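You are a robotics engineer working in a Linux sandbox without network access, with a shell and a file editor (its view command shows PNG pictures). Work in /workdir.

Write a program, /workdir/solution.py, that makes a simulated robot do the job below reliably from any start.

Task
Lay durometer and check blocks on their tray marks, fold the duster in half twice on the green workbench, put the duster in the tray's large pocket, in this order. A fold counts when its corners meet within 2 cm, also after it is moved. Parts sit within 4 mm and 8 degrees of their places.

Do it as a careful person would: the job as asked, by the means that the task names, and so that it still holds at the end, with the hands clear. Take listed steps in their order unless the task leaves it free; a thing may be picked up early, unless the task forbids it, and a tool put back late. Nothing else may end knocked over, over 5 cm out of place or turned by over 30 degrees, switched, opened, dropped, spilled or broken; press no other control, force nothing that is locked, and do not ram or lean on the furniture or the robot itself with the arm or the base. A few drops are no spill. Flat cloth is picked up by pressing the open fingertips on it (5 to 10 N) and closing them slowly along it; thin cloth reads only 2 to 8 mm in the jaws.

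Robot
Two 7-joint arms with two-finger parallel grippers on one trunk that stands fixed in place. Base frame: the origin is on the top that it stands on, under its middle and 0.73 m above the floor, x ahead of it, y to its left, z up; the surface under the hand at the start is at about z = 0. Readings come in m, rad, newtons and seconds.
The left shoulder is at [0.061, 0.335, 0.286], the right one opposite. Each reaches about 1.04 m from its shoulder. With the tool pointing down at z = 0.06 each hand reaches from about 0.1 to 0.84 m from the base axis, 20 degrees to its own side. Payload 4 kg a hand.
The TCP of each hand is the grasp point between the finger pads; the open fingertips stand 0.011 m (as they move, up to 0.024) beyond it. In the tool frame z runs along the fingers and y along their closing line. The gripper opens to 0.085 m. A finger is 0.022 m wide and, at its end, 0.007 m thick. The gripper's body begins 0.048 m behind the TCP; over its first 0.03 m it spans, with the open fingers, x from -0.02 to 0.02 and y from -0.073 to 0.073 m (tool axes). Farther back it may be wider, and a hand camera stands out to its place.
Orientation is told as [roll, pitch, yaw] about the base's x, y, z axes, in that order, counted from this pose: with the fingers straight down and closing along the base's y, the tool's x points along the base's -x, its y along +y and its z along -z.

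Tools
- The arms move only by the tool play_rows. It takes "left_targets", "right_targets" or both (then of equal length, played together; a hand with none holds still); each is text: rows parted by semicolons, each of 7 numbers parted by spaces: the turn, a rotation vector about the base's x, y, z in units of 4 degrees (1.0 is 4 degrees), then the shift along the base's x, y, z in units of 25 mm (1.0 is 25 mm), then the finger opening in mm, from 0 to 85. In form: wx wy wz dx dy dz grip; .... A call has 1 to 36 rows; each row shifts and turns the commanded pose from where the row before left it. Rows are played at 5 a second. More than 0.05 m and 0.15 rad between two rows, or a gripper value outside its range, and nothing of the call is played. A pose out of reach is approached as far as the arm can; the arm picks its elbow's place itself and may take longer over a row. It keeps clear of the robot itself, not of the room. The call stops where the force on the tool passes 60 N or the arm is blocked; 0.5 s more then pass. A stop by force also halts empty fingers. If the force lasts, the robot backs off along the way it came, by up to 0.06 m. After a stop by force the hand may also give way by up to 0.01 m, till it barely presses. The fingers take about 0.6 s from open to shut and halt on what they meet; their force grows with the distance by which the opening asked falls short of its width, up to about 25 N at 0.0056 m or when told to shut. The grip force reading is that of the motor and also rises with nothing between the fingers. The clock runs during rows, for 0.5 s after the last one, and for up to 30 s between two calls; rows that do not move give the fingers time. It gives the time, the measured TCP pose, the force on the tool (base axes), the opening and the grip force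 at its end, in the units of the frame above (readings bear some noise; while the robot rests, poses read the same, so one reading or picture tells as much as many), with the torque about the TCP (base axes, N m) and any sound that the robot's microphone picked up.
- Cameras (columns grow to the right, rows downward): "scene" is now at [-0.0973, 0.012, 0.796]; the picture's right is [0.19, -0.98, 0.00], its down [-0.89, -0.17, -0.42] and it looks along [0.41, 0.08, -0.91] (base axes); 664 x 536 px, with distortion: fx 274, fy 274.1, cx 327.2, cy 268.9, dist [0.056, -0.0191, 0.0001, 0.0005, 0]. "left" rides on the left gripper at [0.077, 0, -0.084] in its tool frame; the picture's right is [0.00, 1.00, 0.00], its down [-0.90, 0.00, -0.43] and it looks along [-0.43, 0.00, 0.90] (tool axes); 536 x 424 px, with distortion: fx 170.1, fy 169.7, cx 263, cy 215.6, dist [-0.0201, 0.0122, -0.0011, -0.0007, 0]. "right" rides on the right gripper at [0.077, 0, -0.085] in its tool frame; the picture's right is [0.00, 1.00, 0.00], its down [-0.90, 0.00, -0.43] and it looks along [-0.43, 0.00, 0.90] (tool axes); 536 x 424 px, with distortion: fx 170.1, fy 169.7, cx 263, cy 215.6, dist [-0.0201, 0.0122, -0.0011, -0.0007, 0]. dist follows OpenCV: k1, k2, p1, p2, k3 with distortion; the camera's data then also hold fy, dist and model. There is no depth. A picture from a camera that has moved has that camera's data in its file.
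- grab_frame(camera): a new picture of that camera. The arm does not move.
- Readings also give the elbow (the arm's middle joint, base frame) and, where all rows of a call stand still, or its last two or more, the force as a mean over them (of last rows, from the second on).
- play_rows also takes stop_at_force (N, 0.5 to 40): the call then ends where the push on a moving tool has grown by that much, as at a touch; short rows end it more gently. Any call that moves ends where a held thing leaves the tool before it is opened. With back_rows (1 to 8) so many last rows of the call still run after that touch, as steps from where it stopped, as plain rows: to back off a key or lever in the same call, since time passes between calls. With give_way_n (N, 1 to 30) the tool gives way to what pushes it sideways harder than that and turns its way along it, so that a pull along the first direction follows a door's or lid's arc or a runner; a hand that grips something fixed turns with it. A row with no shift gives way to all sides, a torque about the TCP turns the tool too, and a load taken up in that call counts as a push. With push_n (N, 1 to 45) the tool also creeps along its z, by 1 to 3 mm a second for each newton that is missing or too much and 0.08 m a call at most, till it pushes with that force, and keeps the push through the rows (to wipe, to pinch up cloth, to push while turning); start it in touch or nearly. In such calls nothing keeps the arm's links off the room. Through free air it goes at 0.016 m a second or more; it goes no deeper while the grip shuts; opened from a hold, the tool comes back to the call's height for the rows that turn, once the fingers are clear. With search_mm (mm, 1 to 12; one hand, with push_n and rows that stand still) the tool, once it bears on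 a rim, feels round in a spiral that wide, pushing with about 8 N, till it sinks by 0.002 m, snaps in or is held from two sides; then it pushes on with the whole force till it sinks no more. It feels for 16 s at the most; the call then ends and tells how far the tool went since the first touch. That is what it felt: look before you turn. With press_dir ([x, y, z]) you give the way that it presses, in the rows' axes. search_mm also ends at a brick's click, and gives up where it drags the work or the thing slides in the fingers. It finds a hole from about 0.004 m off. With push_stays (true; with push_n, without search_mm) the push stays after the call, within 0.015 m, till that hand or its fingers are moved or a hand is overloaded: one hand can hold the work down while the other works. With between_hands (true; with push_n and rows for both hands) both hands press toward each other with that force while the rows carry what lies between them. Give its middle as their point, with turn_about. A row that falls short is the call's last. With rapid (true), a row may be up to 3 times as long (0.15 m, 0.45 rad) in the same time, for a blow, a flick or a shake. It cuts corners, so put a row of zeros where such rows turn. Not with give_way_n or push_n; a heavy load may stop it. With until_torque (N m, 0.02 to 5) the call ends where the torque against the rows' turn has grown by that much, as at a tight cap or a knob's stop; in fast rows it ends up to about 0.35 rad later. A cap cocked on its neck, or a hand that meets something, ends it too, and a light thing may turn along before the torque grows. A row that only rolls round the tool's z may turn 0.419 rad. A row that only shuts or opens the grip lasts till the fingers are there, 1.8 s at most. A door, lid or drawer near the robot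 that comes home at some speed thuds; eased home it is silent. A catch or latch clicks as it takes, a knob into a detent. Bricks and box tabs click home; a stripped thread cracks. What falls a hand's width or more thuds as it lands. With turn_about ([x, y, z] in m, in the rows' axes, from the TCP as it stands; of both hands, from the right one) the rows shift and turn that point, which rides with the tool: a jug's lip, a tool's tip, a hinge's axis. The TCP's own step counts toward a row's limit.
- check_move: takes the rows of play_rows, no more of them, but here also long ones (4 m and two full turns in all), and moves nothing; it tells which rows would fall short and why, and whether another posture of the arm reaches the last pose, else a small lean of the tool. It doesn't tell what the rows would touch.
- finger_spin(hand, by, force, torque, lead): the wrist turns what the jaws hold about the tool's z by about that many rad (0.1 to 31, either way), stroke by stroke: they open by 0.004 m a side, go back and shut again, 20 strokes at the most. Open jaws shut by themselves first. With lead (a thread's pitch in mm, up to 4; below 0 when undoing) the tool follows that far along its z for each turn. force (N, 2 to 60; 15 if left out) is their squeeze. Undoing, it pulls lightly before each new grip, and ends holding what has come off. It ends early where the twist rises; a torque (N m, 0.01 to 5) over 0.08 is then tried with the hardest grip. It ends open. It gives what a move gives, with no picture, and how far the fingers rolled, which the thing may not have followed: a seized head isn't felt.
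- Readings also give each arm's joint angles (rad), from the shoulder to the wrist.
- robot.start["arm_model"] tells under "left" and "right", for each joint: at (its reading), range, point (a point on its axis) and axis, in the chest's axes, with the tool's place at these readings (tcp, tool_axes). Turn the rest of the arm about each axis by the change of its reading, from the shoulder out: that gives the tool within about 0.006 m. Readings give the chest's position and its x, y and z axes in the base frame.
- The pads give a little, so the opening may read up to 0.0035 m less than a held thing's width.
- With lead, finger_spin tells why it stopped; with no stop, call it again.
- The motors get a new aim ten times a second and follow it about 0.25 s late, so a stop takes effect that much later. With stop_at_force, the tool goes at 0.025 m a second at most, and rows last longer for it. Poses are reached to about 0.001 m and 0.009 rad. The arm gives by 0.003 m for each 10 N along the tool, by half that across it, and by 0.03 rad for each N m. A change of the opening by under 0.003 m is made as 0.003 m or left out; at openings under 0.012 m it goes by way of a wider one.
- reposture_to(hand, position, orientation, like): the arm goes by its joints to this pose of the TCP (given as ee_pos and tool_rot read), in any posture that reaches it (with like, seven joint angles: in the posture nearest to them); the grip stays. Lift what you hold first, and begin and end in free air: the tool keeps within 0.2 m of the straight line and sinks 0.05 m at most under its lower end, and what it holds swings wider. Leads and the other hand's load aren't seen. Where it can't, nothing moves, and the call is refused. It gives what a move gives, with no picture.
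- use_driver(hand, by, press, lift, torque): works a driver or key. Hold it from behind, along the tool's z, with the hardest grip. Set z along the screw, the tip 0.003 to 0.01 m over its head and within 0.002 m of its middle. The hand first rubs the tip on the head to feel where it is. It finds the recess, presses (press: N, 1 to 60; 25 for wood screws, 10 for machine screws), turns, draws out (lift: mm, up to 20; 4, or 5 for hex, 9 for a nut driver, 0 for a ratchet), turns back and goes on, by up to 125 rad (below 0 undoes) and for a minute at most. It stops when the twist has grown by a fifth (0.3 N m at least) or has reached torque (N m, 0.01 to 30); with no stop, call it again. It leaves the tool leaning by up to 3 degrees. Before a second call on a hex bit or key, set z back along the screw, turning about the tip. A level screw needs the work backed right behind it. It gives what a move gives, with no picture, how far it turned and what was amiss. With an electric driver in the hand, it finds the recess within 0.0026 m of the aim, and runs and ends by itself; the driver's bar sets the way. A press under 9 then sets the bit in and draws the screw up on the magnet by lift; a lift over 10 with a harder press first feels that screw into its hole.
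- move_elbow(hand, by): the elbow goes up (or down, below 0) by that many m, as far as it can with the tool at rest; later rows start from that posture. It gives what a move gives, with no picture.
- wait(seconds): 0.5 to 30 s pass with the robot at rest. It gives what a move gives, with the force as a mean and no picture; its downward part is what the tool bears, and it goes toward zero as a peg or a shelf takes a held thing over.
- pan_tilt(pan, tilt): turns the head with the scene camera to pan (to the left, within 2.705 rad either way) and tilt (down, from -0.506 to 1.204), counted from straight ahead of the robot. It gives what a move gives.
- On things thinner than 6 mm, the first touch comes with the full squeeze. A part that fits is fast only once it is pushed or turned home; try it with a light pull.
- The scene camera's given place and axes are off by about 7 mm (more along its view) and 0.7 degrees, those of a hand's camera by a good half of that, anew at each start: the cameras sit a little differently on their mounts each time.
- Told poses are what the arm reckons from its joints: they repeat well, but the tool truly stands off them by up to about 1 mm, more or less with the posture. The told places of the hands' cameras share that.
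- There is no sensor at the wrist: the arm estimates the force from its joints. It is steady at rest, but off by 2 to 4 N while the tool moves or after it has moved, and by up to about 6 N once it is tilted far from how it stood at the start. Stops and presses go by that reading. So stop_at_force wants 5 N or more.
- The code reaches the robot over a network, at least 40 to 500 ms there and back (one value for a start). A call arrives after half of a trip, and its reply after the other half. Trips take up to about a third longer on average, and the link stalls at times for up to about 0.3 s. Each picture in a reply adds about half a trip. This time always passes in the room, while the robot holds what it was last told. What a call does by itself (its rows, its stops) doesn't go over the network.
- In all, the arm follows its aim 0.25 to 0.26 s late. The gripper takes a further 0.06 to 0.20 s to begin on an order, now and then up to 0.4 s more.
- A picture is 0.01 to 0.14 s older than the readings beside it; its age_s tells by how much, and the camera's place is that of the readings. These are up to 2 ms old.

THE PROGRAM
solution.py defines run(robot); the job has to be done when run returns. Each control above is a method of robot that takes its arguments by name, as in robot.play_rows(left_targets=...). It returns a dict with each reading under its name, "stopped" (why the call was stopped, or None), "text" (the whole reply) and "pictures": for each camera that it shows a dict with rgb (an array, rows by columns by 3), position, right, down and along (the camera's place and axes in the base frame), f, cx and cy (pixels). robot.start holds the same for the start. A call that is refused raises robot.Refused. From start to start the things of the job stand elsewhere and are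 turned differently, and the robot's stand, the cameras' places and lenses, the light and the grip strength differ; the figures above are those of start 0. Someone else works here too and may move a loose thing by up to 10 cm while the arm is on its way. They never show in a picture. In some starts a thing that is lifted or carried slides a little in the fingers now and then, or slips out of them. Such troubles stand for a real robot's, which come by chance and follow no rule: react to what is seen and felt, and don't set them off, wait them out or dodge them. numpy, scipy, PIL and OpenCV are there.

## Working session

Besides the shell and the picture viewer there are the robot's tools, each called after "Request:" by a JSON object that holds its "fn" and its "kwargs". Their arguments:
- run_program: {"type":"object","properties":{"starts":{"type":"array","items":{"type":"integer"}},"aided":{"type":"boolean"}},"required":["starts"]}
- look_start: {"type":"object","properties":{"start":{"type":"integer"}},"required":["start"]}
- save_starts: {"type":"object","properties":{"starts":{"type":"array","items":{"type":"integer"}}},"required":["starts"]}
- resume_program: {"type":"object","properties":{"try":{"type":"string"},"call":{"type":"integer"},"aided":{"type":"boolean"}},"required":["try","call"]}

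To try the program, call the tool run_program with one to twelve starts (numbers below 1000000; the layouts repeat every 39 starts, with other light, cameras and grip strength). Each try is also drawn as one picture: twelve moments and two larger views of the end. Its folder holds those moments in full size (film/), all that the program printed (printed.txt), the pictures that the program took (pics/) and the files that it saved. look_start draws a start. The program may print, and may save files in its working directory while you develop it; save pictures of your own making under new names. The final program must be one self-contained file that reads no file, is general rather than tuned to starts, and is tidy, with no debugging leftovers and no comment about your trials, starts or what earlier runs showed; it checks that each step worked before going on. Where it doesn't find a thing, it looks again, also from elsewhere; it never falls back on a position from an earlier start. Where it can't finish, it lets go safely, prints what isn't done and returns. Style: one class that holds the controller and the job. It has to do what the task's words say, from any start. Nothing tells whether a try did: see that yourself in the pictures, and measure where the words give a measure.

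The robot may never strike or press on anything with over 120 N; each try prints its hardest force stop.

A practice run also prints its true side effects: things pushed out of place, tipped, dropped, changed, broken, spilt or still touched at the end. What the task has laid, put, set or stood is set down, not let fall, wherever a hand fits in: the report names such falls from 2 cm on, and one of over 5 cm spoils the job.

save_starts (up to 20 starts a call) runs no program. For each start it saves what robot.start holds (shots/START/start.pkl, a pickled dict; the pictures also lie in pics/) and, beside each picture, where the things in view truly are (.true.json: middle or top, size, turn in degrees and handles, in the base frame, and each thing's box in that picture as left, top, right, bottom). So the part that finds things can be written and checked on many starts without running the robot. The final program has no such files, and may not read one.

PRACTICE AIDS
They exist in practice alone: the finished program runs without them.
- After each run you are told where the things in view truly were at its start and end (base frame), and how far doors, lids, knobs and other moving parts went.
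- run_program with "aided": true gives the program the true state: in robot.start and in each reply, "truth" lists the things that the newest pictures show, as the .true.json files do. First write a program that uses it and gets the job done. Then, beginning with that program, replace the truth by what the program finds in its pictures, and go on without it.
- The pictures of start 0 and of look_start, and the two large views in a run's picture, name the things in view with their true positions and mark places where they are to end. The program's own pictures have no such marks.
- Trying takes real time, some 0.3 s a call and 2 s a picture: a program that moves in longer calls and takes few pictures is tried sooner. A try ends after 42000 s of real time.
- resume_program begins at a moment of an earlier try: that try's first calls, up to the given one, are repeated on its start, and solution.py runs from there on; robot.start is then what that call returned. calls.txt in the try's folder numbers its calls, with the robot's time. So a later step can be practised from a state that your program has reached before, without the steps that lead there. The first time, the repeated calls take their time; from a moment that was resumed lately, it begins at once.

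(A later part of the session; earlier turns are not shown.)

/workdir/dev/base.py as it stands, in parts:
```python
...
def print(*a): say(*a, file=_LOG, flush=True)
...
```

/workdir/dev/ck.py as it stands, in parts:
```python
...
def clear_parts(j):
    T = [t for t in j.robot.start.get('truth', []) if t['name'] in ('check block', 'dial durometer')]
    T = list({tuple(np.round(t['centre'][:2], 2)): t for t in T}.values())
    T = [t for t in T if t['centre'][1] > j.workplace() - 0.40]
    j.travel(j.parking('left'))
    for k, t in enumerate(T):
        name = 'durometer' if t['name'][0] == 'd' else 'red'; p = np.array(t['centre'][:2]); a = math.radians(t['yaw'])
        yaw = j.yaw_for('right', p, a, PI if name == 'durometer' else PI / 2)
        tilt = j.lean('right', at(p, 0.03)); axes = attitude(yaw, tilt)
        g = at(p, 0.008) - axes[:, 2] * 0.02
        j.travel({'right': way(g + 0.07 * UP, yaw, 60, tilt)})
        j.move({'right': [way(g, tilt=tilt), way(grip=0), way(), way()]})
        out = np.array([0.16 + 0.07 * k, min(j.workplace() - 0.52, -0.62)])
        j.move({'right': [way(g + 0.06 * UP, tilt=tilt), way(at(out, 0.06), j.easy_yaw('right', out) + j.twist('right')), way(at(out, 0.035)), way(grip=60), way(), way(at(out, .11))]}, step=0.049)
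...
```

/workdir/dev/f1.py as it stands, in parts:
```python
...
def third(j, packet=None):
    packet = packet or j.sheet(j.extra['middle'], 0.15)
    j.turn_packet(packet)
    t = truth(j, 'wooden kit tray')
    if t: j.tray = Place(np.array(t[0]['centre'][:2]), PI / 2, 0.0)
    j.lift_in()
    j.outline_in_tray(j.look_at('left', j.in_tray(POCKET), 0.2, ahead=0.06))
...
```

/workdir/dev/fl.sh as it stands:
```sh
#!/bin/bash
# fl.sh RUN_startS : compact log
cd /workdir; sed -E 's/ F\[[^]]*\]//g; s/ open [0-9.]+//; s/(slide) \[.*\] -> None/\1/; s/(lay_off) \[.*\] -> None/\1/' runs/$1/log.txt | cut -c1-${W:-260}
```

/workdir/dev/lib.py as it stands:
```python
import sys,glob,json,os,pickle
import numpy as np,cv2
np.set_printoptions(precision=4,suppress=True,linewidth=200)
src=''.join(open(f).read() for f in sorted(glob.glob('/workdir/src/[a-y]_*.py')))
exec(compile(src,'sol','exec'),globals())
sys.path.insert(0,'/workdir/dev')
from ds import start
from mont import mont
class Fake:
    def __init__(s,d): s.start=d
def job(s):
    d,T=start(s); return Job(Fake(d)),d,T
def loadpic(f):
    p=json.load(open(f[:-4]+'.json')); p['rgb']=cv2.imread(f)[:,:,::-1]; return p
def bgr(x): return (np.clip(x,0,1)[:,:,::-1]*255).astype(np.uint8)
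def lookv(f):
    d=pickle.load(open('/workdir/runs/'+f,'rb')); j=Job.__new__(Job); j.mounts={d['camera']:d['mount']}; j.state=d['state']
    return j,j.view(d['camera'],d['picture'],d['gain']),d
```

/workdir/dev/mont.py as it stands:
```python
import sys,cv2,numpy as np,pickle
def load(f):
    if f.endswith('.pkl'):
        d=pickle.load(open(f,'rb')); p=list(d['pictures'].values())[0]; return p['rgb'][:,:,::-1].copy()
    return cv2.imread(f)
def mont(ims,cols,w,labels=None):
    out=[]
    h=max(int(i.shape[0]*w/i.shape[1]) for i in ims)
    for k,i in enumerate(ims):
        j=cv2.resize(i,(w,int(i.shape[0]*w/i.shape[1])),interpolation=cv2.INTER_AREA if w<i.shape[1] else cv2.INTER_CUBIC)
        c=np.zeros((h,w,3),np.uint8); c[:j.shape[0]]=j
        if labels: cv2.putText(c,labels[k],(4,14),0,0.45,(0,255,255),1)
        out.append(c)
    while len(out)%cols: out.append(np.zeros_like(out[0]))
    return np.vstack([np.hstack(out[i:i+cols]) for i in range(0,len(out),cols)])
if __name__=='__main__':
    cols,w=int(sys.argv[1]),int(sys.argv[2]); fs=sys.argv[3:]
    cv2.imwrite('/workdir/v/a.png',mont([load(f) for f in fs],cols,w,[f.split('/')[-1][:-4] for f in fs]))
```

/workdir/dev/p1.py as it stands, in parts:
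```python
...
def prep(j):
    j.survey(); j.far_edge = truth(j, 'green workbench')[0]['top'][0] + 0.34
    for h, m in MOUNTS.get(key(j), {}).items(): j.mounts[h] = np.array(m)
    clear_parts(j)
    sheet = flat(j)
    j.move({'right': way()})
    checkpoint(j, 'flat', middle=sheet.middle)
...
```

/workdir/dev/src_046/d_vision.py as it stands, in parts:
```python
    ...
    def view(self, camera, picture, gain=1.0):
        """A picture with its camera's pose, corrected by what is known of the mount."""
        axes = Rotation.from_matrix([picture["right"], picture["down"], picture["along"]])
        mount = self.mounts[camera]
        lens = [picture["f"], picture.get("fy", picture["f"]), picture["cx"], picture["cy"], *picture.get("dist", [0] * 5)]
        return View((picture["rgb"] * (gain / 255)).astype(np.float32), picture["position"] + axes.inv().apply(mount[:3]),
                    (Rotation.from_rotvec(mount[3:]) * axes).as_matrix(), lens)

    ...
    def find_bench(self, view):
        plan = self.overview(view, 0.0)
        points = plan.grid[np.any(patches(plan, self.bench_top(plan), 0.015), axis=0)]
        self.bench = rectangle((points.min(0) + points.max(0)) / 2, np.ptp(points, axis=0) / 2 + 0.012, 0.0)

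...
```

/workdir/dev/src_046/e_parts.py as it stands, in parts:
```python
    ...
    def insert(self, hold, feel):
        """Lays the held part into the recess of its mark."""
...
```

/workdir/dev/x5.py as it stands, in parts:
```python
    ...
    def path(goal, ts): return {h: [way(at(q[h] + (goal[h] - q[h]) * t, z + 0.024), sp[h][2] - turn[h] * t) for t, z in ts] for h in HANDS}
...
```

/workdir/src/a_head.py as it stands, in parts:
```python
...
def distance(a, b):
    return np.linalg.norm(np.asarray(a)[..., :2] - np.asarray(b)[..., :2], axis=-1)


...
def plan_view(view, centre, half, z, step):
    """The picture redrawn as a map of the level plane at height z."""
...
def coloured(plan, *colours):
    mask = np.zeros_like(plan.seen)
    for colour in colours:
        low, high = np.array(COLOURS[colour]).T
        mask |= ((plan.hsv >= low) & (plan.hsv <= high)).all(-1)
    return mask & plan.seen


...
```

View /workdir/v/a.png

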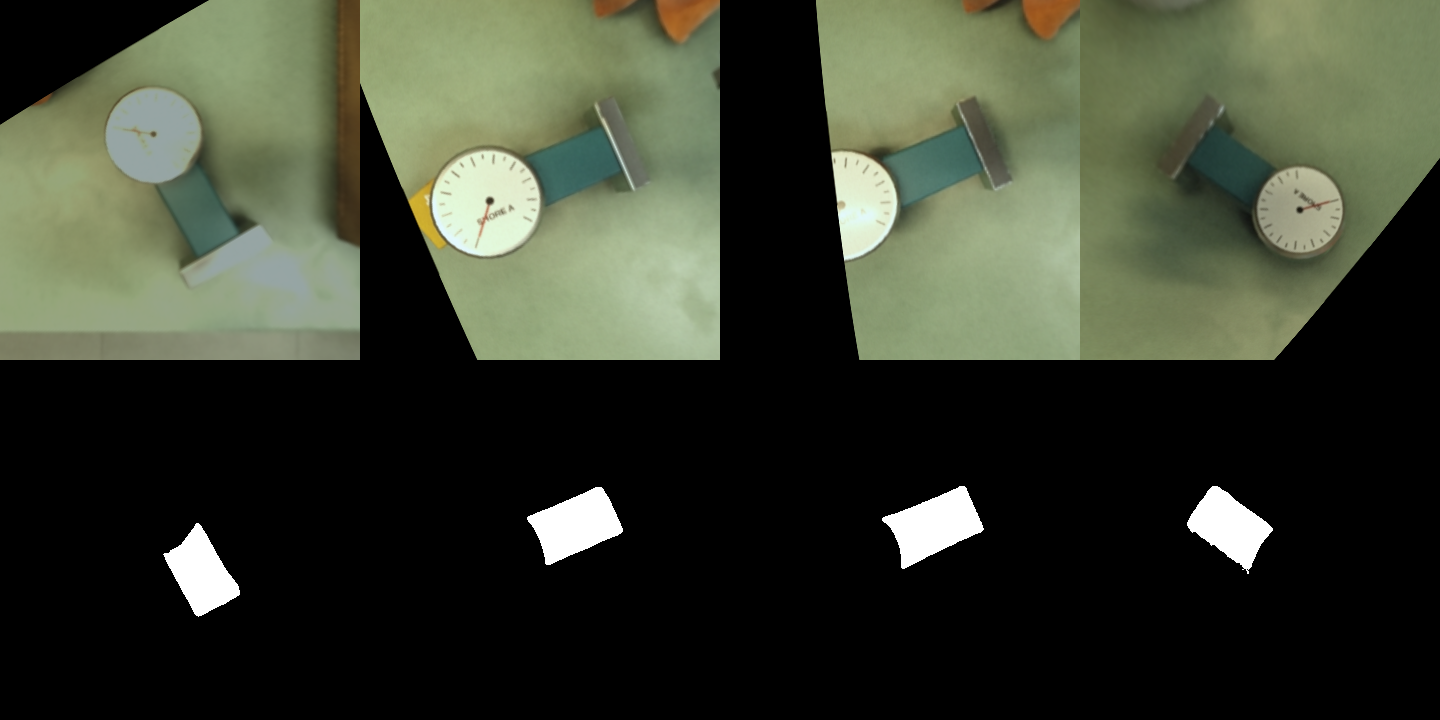

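```bash
cd /workdir/dev; cat ds.py; cat > t_dis.py <<'E'
from lib import *
from collections import Counter
import glob
c=Counter(); ims=[]; seen=set()
for f in sorted(glob.glob('/workdir/runs/04[2-6]_start*/look_0[0-3]*.pkl')):
    d=pickle.load(open(f,'rb'))
    if d['camera']=='scene': continue
    for t in d['truth']:
        n=t['name']
        if n in ('check block','dial durometer','duster','green workbench',"tray's large pocket",'wooden kit tray') or 'centre' not in t: continue
        k=(n,f.split('/')[3].split('_')[1])
        if k in seen: continue
        j,v,_=lookv(f[len('/workdir/runs/'):])
        p=plan_view(v,t['centre'][:2],0.07,t['centre'][2],0.001)
        if p.seen.mean()<0.95 or distance(v.place,t['centre'])>0.22: continue
        seen.add(k); c[n]+=1
        m=np.zeros_like(p.rgb)
        for col,rgb in (('yellow',(1,1,0)),('red',(1,0,0)),('blue',(0,0,1)),('teal',(0,1,1))): m[coloured(p,col)]=rgb
        im=np.vstack([bgr(p.rgb),bgr(m)]).copy(); cv2.putText(im,n[:12]+' '+k[1][5:],(2,150),0,0.4,(255,255,255)); ims.append(im)
print(c)
ims=ims[:30]; ims+=[0*ims[0]]*(-len(ims)%10)
cv2.imwrite('/workdir/v/a.png',np.vstack([np.hstack(ims[k:k+10]) for k in range(0,len(ims),10)]))
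E
python3 t_dis.py; python3 - <<'E'
import glob,json
from collections import Counter
c=Counter()
for f in glob.glob('/workdir/shots/*/pics/*scene*.true.json'):
    T=json.load(open(f)); T=T if isinstance(T,list) else T.get('things',T)
    for t in T: c[t['name']]+=1
print(c)
E
```

```text
import sys,json,glob,pickle,numpy as np,cv2
sys.path.insert(0,'/workdir/dev')
def start(s):
    d=pickle.load(open('/workdir/shots/%d/start.pkl'%s,'rb'))
    T={c:json.load(open(glob.glob('/workdir/shots/%d/pics/*%s*.true.json'%(s,c))[0]))['things'] for c in d['pictures']}
    return d,T
Counter()
Counter({'check block': 117, 'dial durometer': 39, 'duster': 39, 'green workbench': 39, "tray's large pocket": 39, 'wooden kit tray': 37})Traceback (most recent call last):
  File "/workdir/dev/t_dis.py", line 21, in <module>
    ims=ims[:30]; ims+=[0*ims[0]]*(-len(ims)%10)
                          ~~~^^^
IndexError: list index out of range
```

View /workdir/v/a.png

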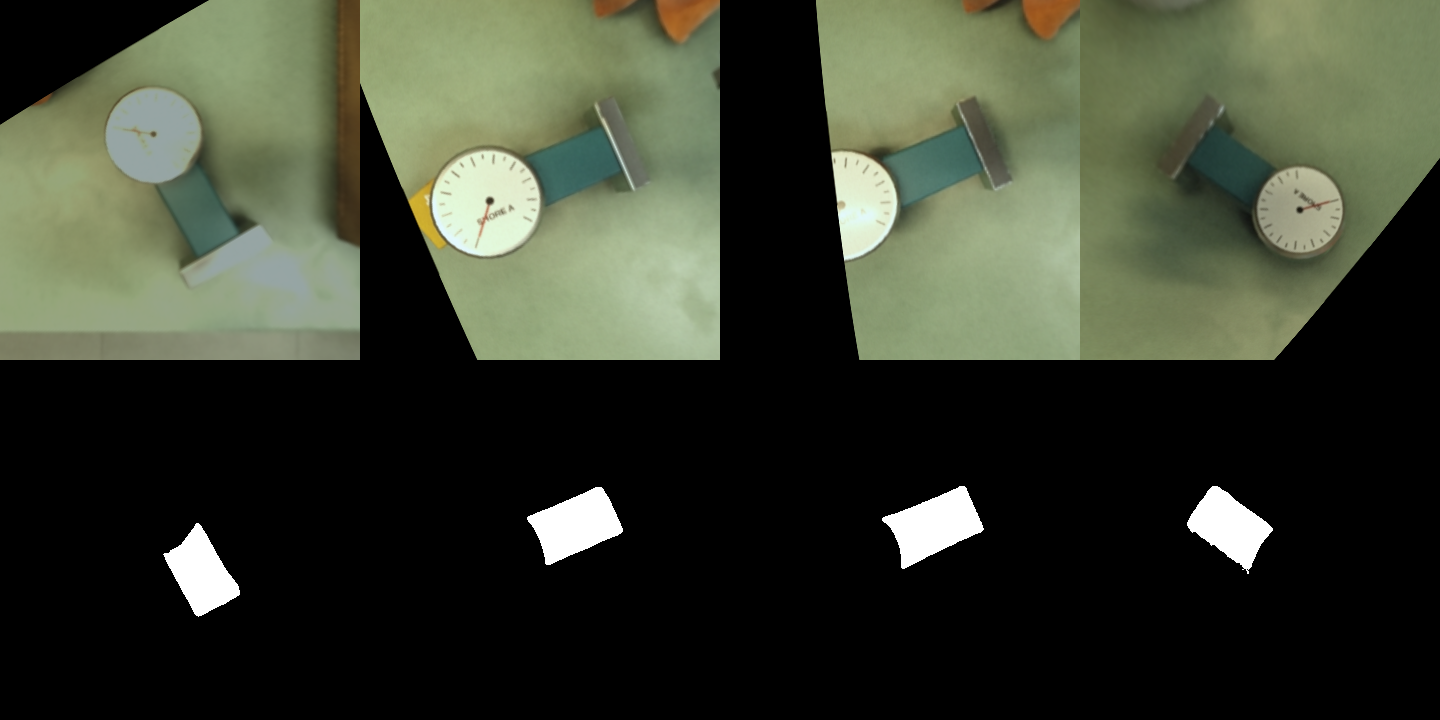

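```bash
cd /workdir/dev; python3 - <<'E'
import glob,pickle
seen={}
for f in sorted(glob.glob('/workdir/runs/04[26]_start*/look_0[0-3]*.pkl')):
    d=pickle.load(open(f,'rb'))
    b=[t for t in d['truth'] if t['name']=='green workbench']
    for t in d['truth']:
        n=t['name']
        if n in ('check block','dial durometer','duster','green workbench',"tray's large pocket",'wooden kit tray'): continue
        seen.setdefault((f.split('/')[3],n),(t.get('centre',t.get('top')),b and b[0]['top']))
for k,v in list(seen.items())[:40]: print(k,v)
E
```

```text
('042_start10', 'stapler arm') ([-0.29, -0.179, 0.051], [0.17, 0.133, 0.0])
('042_start10', 'stapler') ([-0.29, -0.18, 0.026], [0.17, 0.133, 0.0])
('042_start14', 'ink pad') ([-0.26, -0.45, 0.018], [0.22, 0.033, 0.0])
('042_start2', 'stapler arm') ([-0.24, -0.179, 0.051], [0.22, 0.133, 0.0])
('042_start2', 'stapler') ([-0.24, -0.18, 0.026], [0.22, 0.133, 0.0])
('042_start2', 'ink pad') ([-0.26, -0.35, 0.018], [0.22, 0.133, 0.0])
('042_start21', 'ink pad') ([-0.26, -0.45, 0.018], [0.22, 0.033, 0.0])
('042_start21', 'stapler arm') ([-0.24, -0.279, 0.051], [0.22, 0.033, 0.0])
('042_start3', 'ink pad') ([-0.21, -0.6, 0.018], [0.27, -0.117, 0.0])
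('042_start3', 'stapler arm') ([-0.19, -0.429, 0.051], [0.27, -0.117, 0.0])
('042_start3', 'stapler') ([-0.19, -0.43, 0.026], [0.27, -0.117, 0.0])
('042_start3', 'rubber stamp') ([-0.23, -0.75, 0.049], [0.27, -0.117, 0.0])
('042_start36', 'stapler arm') ([-0.24, -0.479, 0.051], [0.22, -0.167, 0.0])
('042_start36', 'stapler') ([-0.24, -0.48, 0.026], [0.22, -0.167, 0.0])
('042_start36', 'ink pad') ([-0.26, -0.65, 0.018], [0.22, -0.167, 0.0])
('042_start6', 'stapler arm') ([-0.24, -0.379, 0.051], [0.22, -0.068, 0.0])
('042_start6', 'stapler') ([-0.24, -0.38, 0.026], [0.22, -0.068, 0.0])
('042_start8', 'stapler arm') ([-0.29, -0.179, 0.051], [0.17, 0.133, 0.0])
('042_start8', 'stapler') ([-0.29, -0.18, 0.026], [0.17, 0.133, 0.0])
('042_start8', 'ink pad') ([-0.31, -0.35, 0.018], [0.17, 0.133, 0.0])
('046_start36', 'stapler arm') ([-0.24, -0.479, 0.051], [0.22, -0.167, 0.0])
('046_start36', 'stapler') ([-0.24, -0.48, 0.026], [0.22, -0.167, 0.0])
('046_start36', 'ink pad') ([-0.26, -0.65, 0.018], [0.22, -0.167, 0.0])
('046_start39', 'stapler arm') ([-0.19, -0.229, 0.051], [0.27, 0.083, 0.0])
('046_start39', 'stapler') ([-0.19, -0.23, 0.026], [0.27, 0.083, 0.0])
('046_start39', 'ink pad') ([-0.21, -0.4, 0.018], [0.27, 0.083, 0.0])
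('046_start39', 'rubber stamp') ([-0.23, -0.55, 0.049], [0.27, 0.083, 0.0])
('046_start40', 'stapler arm') ([-0.19, -0.229, 0.051], [0.27, 0.083, 0.0])
('046_start40', 'ink pad') ([-0.21, -0.4, 0.018], [0.27, 0.083, 0.0])
('046_start40', 'stapler') ([-0.19, -0.23, 0.026], [0.27, 0.083, 0.0])
('046_start46', 'stapler') ([-0.19, -0.23, 0.026], [0.27, 0.083, 0.0])
('046_start46', 'stapler arm') ([-0.19, -0.229, 0.051], [0.27, 0.083, 0.0])
('046_start46', 'ink pad') ([-0.21, -0.4, 0.018], [0.27, 0.083, 0.0])
('046_start48', 'stapler arm') ([-0.29, -0.229, 0.051], [0.17, 0.083, 0.0])
('046_start48', 'stapler') ([-0.29, -0.23, 0.026], [0.17, 0.083, 0.0])
('046_start48', 'ink pad') ([-0.31, -0.4, 0.018], [0.17, 0.083, 0.0])
('046_start54', 'stapler arm') ([-0.24, -0.379, 0.051], [0.22, -0.067, 0.0])
('046_start54', 'stapler') ([-0.24, -0.38, 0.026], [0.22, -0.067, 0.0])
('046_start54', 'ink pad') ([-0.26, -0.55, 0.018], [0.22, -0.067, 0.0])
('046_start55', 'stapler arm') ([-0.24, -0.279, 0.051], [0.22, 0.033, 0.0])
```

```bash
cd /workdir; grep -h 'seated' runs/04[26]_start*/log.txt | awk '{print $3,$5}' | sort | uniq -c; grep -B1 'seated.*False' runs/04[26]_start*/log.txt | cut -c1-200; grep -h 'find_tray_by' runs/046_start*/log.txt | cut -c1-200
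```

```text
     18 [blue] True
     22 [durometer] True
     20 [red] True
     20 [yellow] True
508 find_tray_by_parts [] -> None P(359.7 98.2 a90.1 z0)[[0.36, 0.095, 0.015]]
422 find_tray_by_parts [] -> None P(408.8 348.2 a90.4 z0)[[0.41, 0.345, 0.015]]
581 find_tray_by_parts [] -> None P(312.3 345.7 a89.8 z0)[[0.313, 0.347, 0.015]]
457 find_tray_by_parts [] -> None P(409.4 393.2 a90.6 z0)[[0.41, 0.395, 0.015]]
404 find_tray_by_parts [] -> None P(361.2 242.4 a90.8 z0)[[0.36, 0.245, 0.015]]
```

```bash
cd /workdir/dev; cat > t_edge2.py <<'E'
from lib import *
import glob
def edge_of(view, guess, y):
    plan = plan_view(view, (guess, y), (0.03, 0.07), 0.0, 0.0005)
    profile = np.median(plan.rgb, axis=1)
    change = np.linalg.norm(profile[6:] - profile[:-6], axis=1)
    return plan, profile, change
ims=[]
for r in sorted(glob.glob('/workdir/runs/04[26]_start*')):
  n=0
  for f in sorted(glob.glob(r+'/look_0[0-4]*.pkl')):
    d=pickle.load(open(f,'rb'))
    if d['camera']!='left' or not d['mount'].any(): continue
    b=[t for t in d['truth'] if t['name']=='green workbench']
    if not b: continue
    e=b[0]['top'][0]+.34; yc=b[0]['top'][1]
    j,v,_=lookv(f[len('/workdir/runs/'):])
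    if not (-0.1<v.place[0]-e<0.0) or v.place[1]>yc+.1: continue
    plan,prof,ch=edge_of(v,e+0.003,v.place[1])
    if plan.seen.mean()<.99: continue
    x=plan.grid[3:-3,0,0]
    print(f[14:],'cam %.3f h %.3f'%(v.place[0]-e,v.place[2]),'err %.1f'%(1000*(x[ch.argmax()]-e)),ch.max().round(2),prof[20].round(2),prof[-20].round(2)); ims.append(bgr(plan.rgb)); n+=1
    if n==1: break
ims=ims[:15]; ims+=[0*ims[0]]*(-len(ims)%5)
cv2.imwrite('/workdir/v/a.png',np.vstack([np.hstack(ims[k:k+5]) for k in range(0,len(ims),5)]))
E
python3 t_edge2.py
```

```text
042_start11/look_011.pkl cam -0.070 h 0.165 err 8.5 0.17 [0.54 0.6  0.44] [0.49 0.51 0.42]
042_start12/look_011.pkl cam -0.092 h 0.167 err 9.0 0.17 [0.58 0.65 0.5 ] [0.5  0.52 0.44]
042_start13/look_011.pkl cam -0.080 h 0.173 err 9.0 0.07 [0.5  0.55 0.4 ] [0.46 0.47 0.38]
042_start14/look_014.pkl cam -0.066 h 0.168 err 7.5 0.16 [0.56 0.61 0.47] [0.5  0.52 0.43]
042_start21/look_030.pkl cam -0.099 h 0.169 err 9.0 0.22 [0.67 0.75 0.57] [0.56 0.58 0.49]
042_start6/look_011.pkl cam -0.075 h 0.173 err 9.0 0.13 [0.49 0.54 0.41] [0.44 0.46 0.37]
042_start8/look_009.pkl cam -0.093 h 0.161 err -22.0 0.03 [0.46 0.52 0.4 ] [0.49 0.5  0.42]
046_start11/look_011.pkl cam -0.072 h 0.165 err 9.0 0.19 [0.55 0.61 0.45] [0.49 0.51 0.41]
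046_start40/look_024.pkl cam -0.062 h 0.172 err 8.0 0.14 [0.53 0.56 0.4 ] [0.51 0.52 0.43]
046_start43/look_011.pkl cam -0.079 h 0.171 err 9.0 0.12 [0.59 0.65 0.51] [0.52 0.54 0.45]
046_start46/look_047.pkl cam -0.094 h 0.165 err 9.5 0.22 [0.61 0.69 0.54] [0.49 0.51 0.43]
046_start48/look_039.pkl cam -0.075 h 0.170 err 7.5 0.28 [0.6  0.67 0.52] [0.49 0.51 0.42]
046_start54/look_011.pkl cam -0.073 h 0.181 err 8.5 0.11 [0.49 0.53 0.39] [0.44 0.45 0.37]
046_start56/look_011.pkl cam -0.091 h 0.171 err 8.0 0.15 [0.6  0.67 0.51] [0.51 0.53 0.45]
046_start57/look_041.pkl cam -0.064 h 0.166 err 10.0 0.19 [0.59 0.64 0.48] [0.51 0.53 0.45]
```

View /workdir/v/a.png

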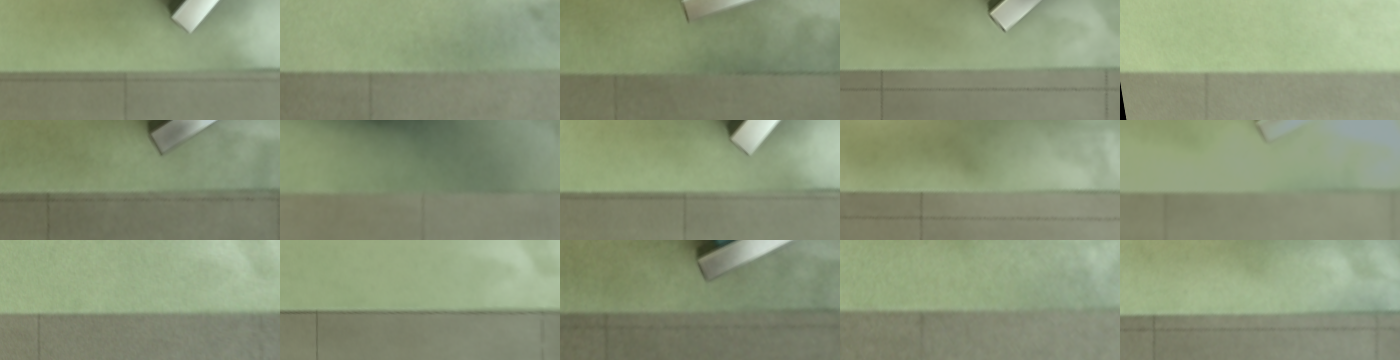

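```bash
cd /workdir/dev; python3 - <<'E'
import pickle,glob
for f in ('046_start43/look_011.pkl','046_start48/look_039.pkl'):
    d=pickle.load(open('/workdir/runs/'+f,'rb'))
    for t in d['truth']:
        if t['name'] in ('green workbench','duster'): print(t)
E
W=230 ./fl.sh 049_start2 | head -30; ls ../runs/051_start2 ../runs/050_start2 | tr '\n' ' '
```

```text
{'name': 'duster', 'centre': [0.303, -0.104, 0.02], 'corners': [[0.178, -0.095, 0.005], [0.297, -0.221, 0.013], [0.39, -0.054, 0.014], [0.257, 0.027, 0.002]], 'top_z': 0.065, 'own_corners': [[0.389, -0.113, 0.023], [0.359, -0.02, 0.017], [0.257, 0.027, 0.002], [0.288, -0.201, 0.001]], 'lies_open': 0.32}
{'name': 'green workbench', 'top': [0.17, -0.017, 0.0], 'size': [1.105, 0.68], 'yaw': 90.0}
{'name': 'duster', 'centre': [0.274, 0.012, 0.019], 'corners': [[0.151, -0.011, 0.007], [0.248, -0.11, 0.01], [0.371, 0.054, 0.001], [0.253, 0.142, 0.006]], 'top_z': 0.066, 'own_corners': [[0.351, -0.032, 0.028], [0.296, 0.082, 0.001], [0.253, 0.142, 0.006], [0.263, -0.067, 0.001]], 'lies_open': 0.3}
{'name': 'green workbench', 'top': [0.17, 0.083, 0.0], 'size': [1.105, 0.68], 'yaw': 90.0}
136 sheet [[0.349, -0.017]] -> S((349 -17) (326 327) a6 b(8 1 26 1) E0.97) view9 (169 124 13) (246 -145 2) (530 -165 1) (487 164 3) top 0.018 gaps  max 0
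144 slide view9 (263 129 10) (312 -152 13) (590 -194 -16) (588 135 -7) top 0.013 l(536 83 72) w30.1 r(536 -143 73) w30.1
CHECKPOINT out call 50 wall 703
145 overhang [left [0.56, 0.135]] -> [0.1330 0.0280] view10 (263 129 10) (312 -152 13) (590 -194 -16) (588 135 -7) top 0.013 l(483 136 90) w30.1 r(483 -195 89) w30.1
145 overhang [right [0.56, -0.195]] -> [-0.1960 0.0280] view11 (263 129 10) (312 -152 13) (590 -194 -16) (588 135 -7) top 0.013 l(483 136 90) w30.1 r(483 -195 89) w30.1
152 clamp [-0.0300 0.3300] -> {l:0.1330 r:-0.1960} view11 (265 129 10) (312 -152 13) (598 -193 14) (589 133 15) top 0.015 l(586 133 15) w1.6 r(585 -196 15) w1.6
152 peek clamped view12 (265 129 10) (312 -152 13) (598 -193 14) (589 133 15) top 0.015  gaps  max 0 l(586 133 15) w1.6 r(585 -196 15) w1.6
152 peek clamped view13 (265 129 10) (312 -152 13) (598 -193 14) (589 133 15) top 0.015  gaps  max 0 l(586 133 15) w1.6 r(585 -196 15) w1.6
156 peek convey view14 (564 113 30) (572 -182 40) (615 -186 363) (612 134 357) top 0.363  gaps  max 0 l(611 134 354) w1.6 r(612 -194 355) w1.6
160 peek convey view15 (540 132 1) (544 -189 4) (345 -185 170) (343 133 165) top 0.17  gaps  max 0 l(342 133 163) w1.6 r(342 -194 162) w1.6
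163 peek convey view16 (540 132 1) (544 -189 4) (463 -188 90) (454 134 87) top 0.09  gaps  max 0 l(452 134 86) w1.6 r(453 -194 86) w1.6
167 peek convey view19 (546 132 1) (549 -191 5) (541 -184 25) (528 130 27) top 0.027  gaps 21(-8 7 20) 30(-18 -2 26) max 31 l(526 129 26) w1.6 r(529 -186 27) w1.6
170 lay_off view19 (546 132 1) (549 -191 5) (544 -191 4) (535 137 4) top 0.016 l(525 164 82) w13.4 r(529 -222 81) w13.4
170 double [-0.0300 0.3300] -> {l:C(538 132 in-133 a95 b4) r:C(542 -189 in136 a94 b3)} view19 (546 132 1) (549 -191 5) (544 -191 4) (535 137 4) top 0.016 l(525 164 82) w13.4 r(529 -222 81) w13.4
reposture left [0.571, 0.44, 1.218, 1.887, -0.459, 1.134, 0.278] [-0.415, 0.265, -0.136, 1.854, 0.037, 1.023, -0.276] 4.300000000000011
178 sheet [[0.45, -0.03] 0.2000] -> S((465 -30) (166 332) a1 b(6 1 2 4) E0.51) view20 (546 132 1) (549 -191 5) (544 -191 4) (535 137 4) top 0.016 gaps 21(-5 0 -1) 30(-11 5 3) max 12
CHECKPOINT strip call 71 wall 916
done 179.4 916.1763167381287
../runs/050_start2: calls.txt ck_packet.txt ck_turned.txt film film.png log.txt look_021.pkl look_022.pkl look_023.pkl look_024.pkl look_025.pkl look_026.pkl look_027.pkl look_028.pkl look_029.pkl look_030.pkl look_031.pkl look_032.pkl look_033.pkl look_034.pkl look_035.pkl look_036.pkl look_037.pkl look_038.pkl look_039.pkl pics printed.txt solution.py  ../runs/051_start2: calls.txt ck_packet.txt film film.png log.txt look_022.pkl look_023.pkl look_024.pkl look_025.pkl look_026.pkl look_027.pkl look_028.pkl look_029.pkl look_030.pkl look_031.pkl look_032.pkl look_033.pkl look_034.pkl look_035.pkl pics printed.txt solution.py 
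```

```bash
cd /workdir/dev; cat > t_edge2.py <<'E'
from lib import *
import glob
def edge_of(view, guess, y):
    plan = plan_view(view, (guess, y), (0.06, 0.08), 0.0, 0.0005)
    red, green, blue = np.median(plan.rgb, axis=1).T
    drop = np.convolve((2 * green - red - blue) / (green + 0.05), np.repeat([-1, 1], 16), "valid")
    return plan, plan.grid[15 + drop.argmax(), 0, 0] + plan.step / 2, drop.max() / 16
for r in sorted(glob.glob('/workdir/runs/04[26]_start*')+glob.glob('/workdir/runs/049_start*')):
  n=0; out=[]
  for f in sorted(glob.glob(r+'/look_*.pkl')):
    d=pickle.load(open(f,'rb'))
    if d['camera']=='scene' or not d['mount'].any(): continue
    b=[t for t in d['truth'] if t['name']=='green workbench']
    if not b: continue
    e=b[0]['top'][0]+.34; yc=b[0]['top'][1]
    j,v,_=lookv(f[len('/workdir/runs/'):])
    if not (-0.1<v.place[0]-e<0.02) or v.place[1]>yc+.1 or v.place[2]>.25: continue
    plan,x,dr=edge_of(v,e+0.003,v.place[1])
    if plan.seen.mean()<.99: continue
    out.append('%s%d/%d:%.1f(%.2f)'%(d['camera'][0],1000*(v.place[0]-e),1000*v.place[2],1000*(x-e),dr)); n+=1
    if n==6: break
  s=int(r.split('start')[1])
  g=''
  if s<39:
    j,d,T=job(s); j.find_bench(j.view('scene',d['pictures']['scene'],j.gains['scene'])); g='%.0f'%(1000*(j.bench[:,0].max()-e))
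  print(r[14:],g,' '.join(out))
E
python3 t_edge2.py; python3 - <<'E'
import sys; sys.path.insert(0,'/workdir/dev')
from lib import *
o=[]
for s in range(39):
    j,d,T=job(s); j.find_bench(j.view('scene',d['pictures']['scene'],j.gains['scene'])); e=[t for t in T['scene'] if t['name']=='green workbench'][0]['top'][0]+.3485; o.append(round(1000*(j.bench[:,0].max()-e)))
print(o)
E
```

```text
042_start10 19 r-43/181:8.8(0.12) r-65/180:9.3(0.11)
042_start11 38 l-70/165:8.8(0.12)
042_start12 11 l-91/166:9.3(0.12) r-88/182:8.8(0.11)
042_start13 19 l-80/172:10.2(0.09) r-69/171:10.2(0.11) l-80/172:10.8(0.09) r-29/187:9.8(0.11)
042_start14 11 l-66/167:8.2(0.10) l-37/168:8.2(0.13) l-38/167:8.2(0.12) r-96/185:9.3(0.11)
042_start2 -7 
042_start21 23 r-49/167:9.8(0.13) r-14/167:9.8(0.14) r-14/167:9.8(0.13) l-99/169:9.3(0.12) r-63/182:8.8(0.13)
042_start3 21 
042_start36 11 
042_start5 -1 
042_start6 17 l-74/173:9.3(0.10) r-91/182:10.8(0.11) r-89/183:10.8(0.11)
042_start8 -5 l-92/161:9.8(0.12) r-84/182:10.8(0.12) r-68/181:11.3(0.12)
046_start11 38 l-71/165:8.8(0.12) l-71/164:9.3(0.10) l-91/165:8.8(0.11) r-98/188:8.2(0.12) r-98/187:7.8(0.11) l-3/179:10.2(0.10)
046_start36 11 r-63/171:9.8(0.11) r-14/164:10.8(0.11)
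046_start39  
046_start40  l-62/172:9.3(0.12)
046_start43  l-79/170:9.8(0.07) l-57/171:-6.7(0.06) l-54/170:10.2(0.09) l-54/172:10.2(0.07) l-76/171:9.3(0.10) l-57/170:-7.2(0.05)
046_start46  
046_start48  l-75/169:8.8(0.11) l-75/168:8.8(0.11) l-78/169:9.3(0.12) l-96/169:7.8(0.11) r-53/179:8.2(0.12)
046_start54  l-72/181:9.3(0.11) r-48/172:9.3(0.12) l-74/179:9.3(0.11) r-69/187:9.3(0.12) r-8/166:10.2(0.10) r-9/164:10.2(0.10)
046_start55  r-66/168:9.8(0.12) r-76/169:9.8(0.12)
046_start56  l-90/170:8.2(0.12) r-92/171:9.8(0.12)
046_start57  l-64/166:10.8(0.11) r-92/183:6.2(0.11)
046_start58  
049_start2 -7 l-2/179:16.2(0.09) r0/176:-26.2(0.08)
[16, -5, -15, 13, 23, -9, 9, 7, -13, 17, 11, 30, 3, 11, 3, 0, -3, 16, 15, 15, 6, 15, -5, 12, 17, -11, 15, -2, 1, 28, 13, 3, 6, -1, 39, -3, 3, 9, -3]
```

```bash
cd /workdir/dev; for r in 050 051; do W=210 ./fl.sh ${r}_start2 | grep -v '^    l\[' | grep 'overhang\|clamp \|slide\|corner\|lay_off\|sheet\|tray'; done
```

```text
181 sheet [[0.465, -0.03] 0.2000] -> S((464 -31) (166 331) a1 b(7 2 2 4) E0.51) view21 (546 132 1) (549 -191 5) (544 -191 4) (535 137 4) top 0.016 gaps 21(-5 0 -1) 30(-11 5 3) max 12
192 slide view21 (269 57 2) (590 51 -9) (590 46 -6) (265 46 4) top 0.016 l(324 -29 73) w29.4 r(536 -30 72) w29.4
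196 overhang [left [0.56, 0.053]] -> [0.0525 0.0350] view22 (269 57 2) (590 51 -9) (590 46 -6) (265 46 4) top 0.016 l(584 70 90) w29.4 r(584 -130 90) w29.4
196 overhang [right [0.56, -0.112]] -> [-0.1135 0.0380] view23 (269 57 2) (590 51 -9) (590 46 -6) (265 46 4) top 0.016 l(584 70 90) w29.4 r(584 -130 90) w29.4
203 clamp [-0.0300 0.1650] -> [0.1240 {l:0.0130 r:0.0160}] view23 (269 57 2) (592 49 15) (592 46 14) (265 46 4) top 0.016 l(584 51 16) w1.9 r(583 -112 17) w1.9
221 lay_off view31 (553 48 4) (536 53 8) (539 52 6) (562 23 1) top 0.027 l(509 104 81) w17.9 r(533 -121 81) w17.9
225 sheet [[0.45, -0.03] 0.1500] -> S((470 -28) (165 171) a-4 b(9 3 6 1) E0.26) view32 (553 48 4) (536 53 8) (539 52 6) (562 23 1) top 0.027 gaps 10(-17 5 4) 20(-14 4 2) 21(3 -1 -2) 30(9 -25 -3) 31(26 -30 -7) 3
232 slide view32 (591 53 -1) (564 54 8) (578 55 3) (600 28 -10) top 0.025 l(421 439 220) w17.9 r(535 -30 68) w60.5
235 overhang [left [0.56, 0.053]] -> [0.0555 0.0330] view33 (591 53 -1) (564 54 8) (578 55 3) (600 28 -10) top 0.025 l(583 70 89) w17.9 r(583 -131 90) w60.5
235 overhang [right [0.56, -0.112]] -> [-0.1185 0.0410] view34 (591 53 -1) (564 54 8) (578 55 3) (600 28 -10) top 0.025 l(583 70 89) w17.9 r(583 -131 90) w60.5
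242 clamp [-0.0300 0.1650] -> [0.1320 {l:0.0110 r:0.0190}] view34 (590 51 16) (566 54 16) (581 54 17) (603 27 -2) top 0.024 l(584 54 18) w2.6 r(584 -115 17) w3.2
256 lay_off view38 (405 481 13) (380 485 15) (390 483 15) (334 347 9) top 0.034 l(390 506 96) w22.4 r(382 284 92) w22.4
262 outline_in_tray [view39] -> E0.24 view39 (405 481 13) (380 485 15) (390 483 15) (334 347 9) top 0.034 gaps 10(-25 4 2) 20(-15 2 2) 21(10 -2 0) max 25 S((324 395) (151 172) a-3 b(2 10 8 3) E0.24) out -0.016
196 overhang [left [0.56, 0.053]] -> [0.0525 0.0320] view22 (269 57 2) (590 51 -9) (590 46 -6) (265 46 4) top 0.016 l(584 70 89) w29.4 r(582 -130 90) w29.4
196 overhang [right [0.56, -0.112]] -> [-0.1135 0.0340] view23 (269 57 2) (590 51 -9) (590 46 -6) (265 46 4) top 0.016 l(584 70 89) w29.4 r(582 -130 90) w29.4
203 clamp [0.1650] -> [-0.0305 0.1240 {l:0.0100 r:0.0120}] view23 (269 57 2) (591 50 15) (592 46 14) (265 46 4) top 0.016 l(584 51 16) w1.9 r(584 -112 17) w1.9
   corner C(269 55 in-43 a95 b6)
   corner C(259 -107 in44 a89 b2)
215 lay_off view28 (263 80 1) (267 83 2) (266 81 2) (258 73 2) top 0.02 l(285 81 80) w18.2 r(276 -130 80) w18.2
222 sheet [[0.35, -0.03] 0.1500] -> S((328 -13) (167 170) a-10 b(1 8 5 1) E0.26) view29 (263 80 1) (267 83 2) (266 81 2) (258 73 2) top 0.02 gaps 10(4 3 1) 20(3 1 1) 21(-1 -2 0) 30(-5 -7 1) 31(-9 -10 0) 32(-8 -
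233 slide view29 (586 51 -10) (594 47 2) (592 48 1) (582 54 1) top 0.021 l(419 440 220) w18.2 r(511 -30 65) w70.1
237 overhang [left [0.56, 0.053]] -> [0.0495 0.0310] view30 (586 51 -10) (594 47 2) (592 48 1) (582 54 1) top 0.021 l(582 70 90) w18.2 r(582 -130 90) w70.1
237 overhang [right [0.56, -0.112]] -> [-0.1135 0.0330] view31 (586 51 -10) (594 47 2) (592 48 1) (582 54 1) top 0.021 l(582 70 90) w18.2 r(582 -130 90) w70.1
244 clamp [0.1650] -> [-0.0320 0.1210 {l:0.0090 r:0.0110}] view31 (587 48 16) (593 44 17) (590 45 16) (580 50 18) top 0.021 l(584 46 17) w3.2 r(584 -111 17) w3.5
257 lay_off view34 (399 476 18) (405 470 18) (401 472 19) (394 475 21) top 0.035 l(393 505 95) w22.4 r(390 285 90) w22.4
263 outline_in_tray [view35] -> E0.25 view35 (399 476 18) (405 470 18) (401 472 19) (394 475 21) top 0.035 gaps 10(6 -6 0) 20(2 -4 1) 21(-4 2 1) 30(-5 -1 3) 31(-11 5 3) 32(-7 3 2) max 12 S((324 392) (164 167) a
```

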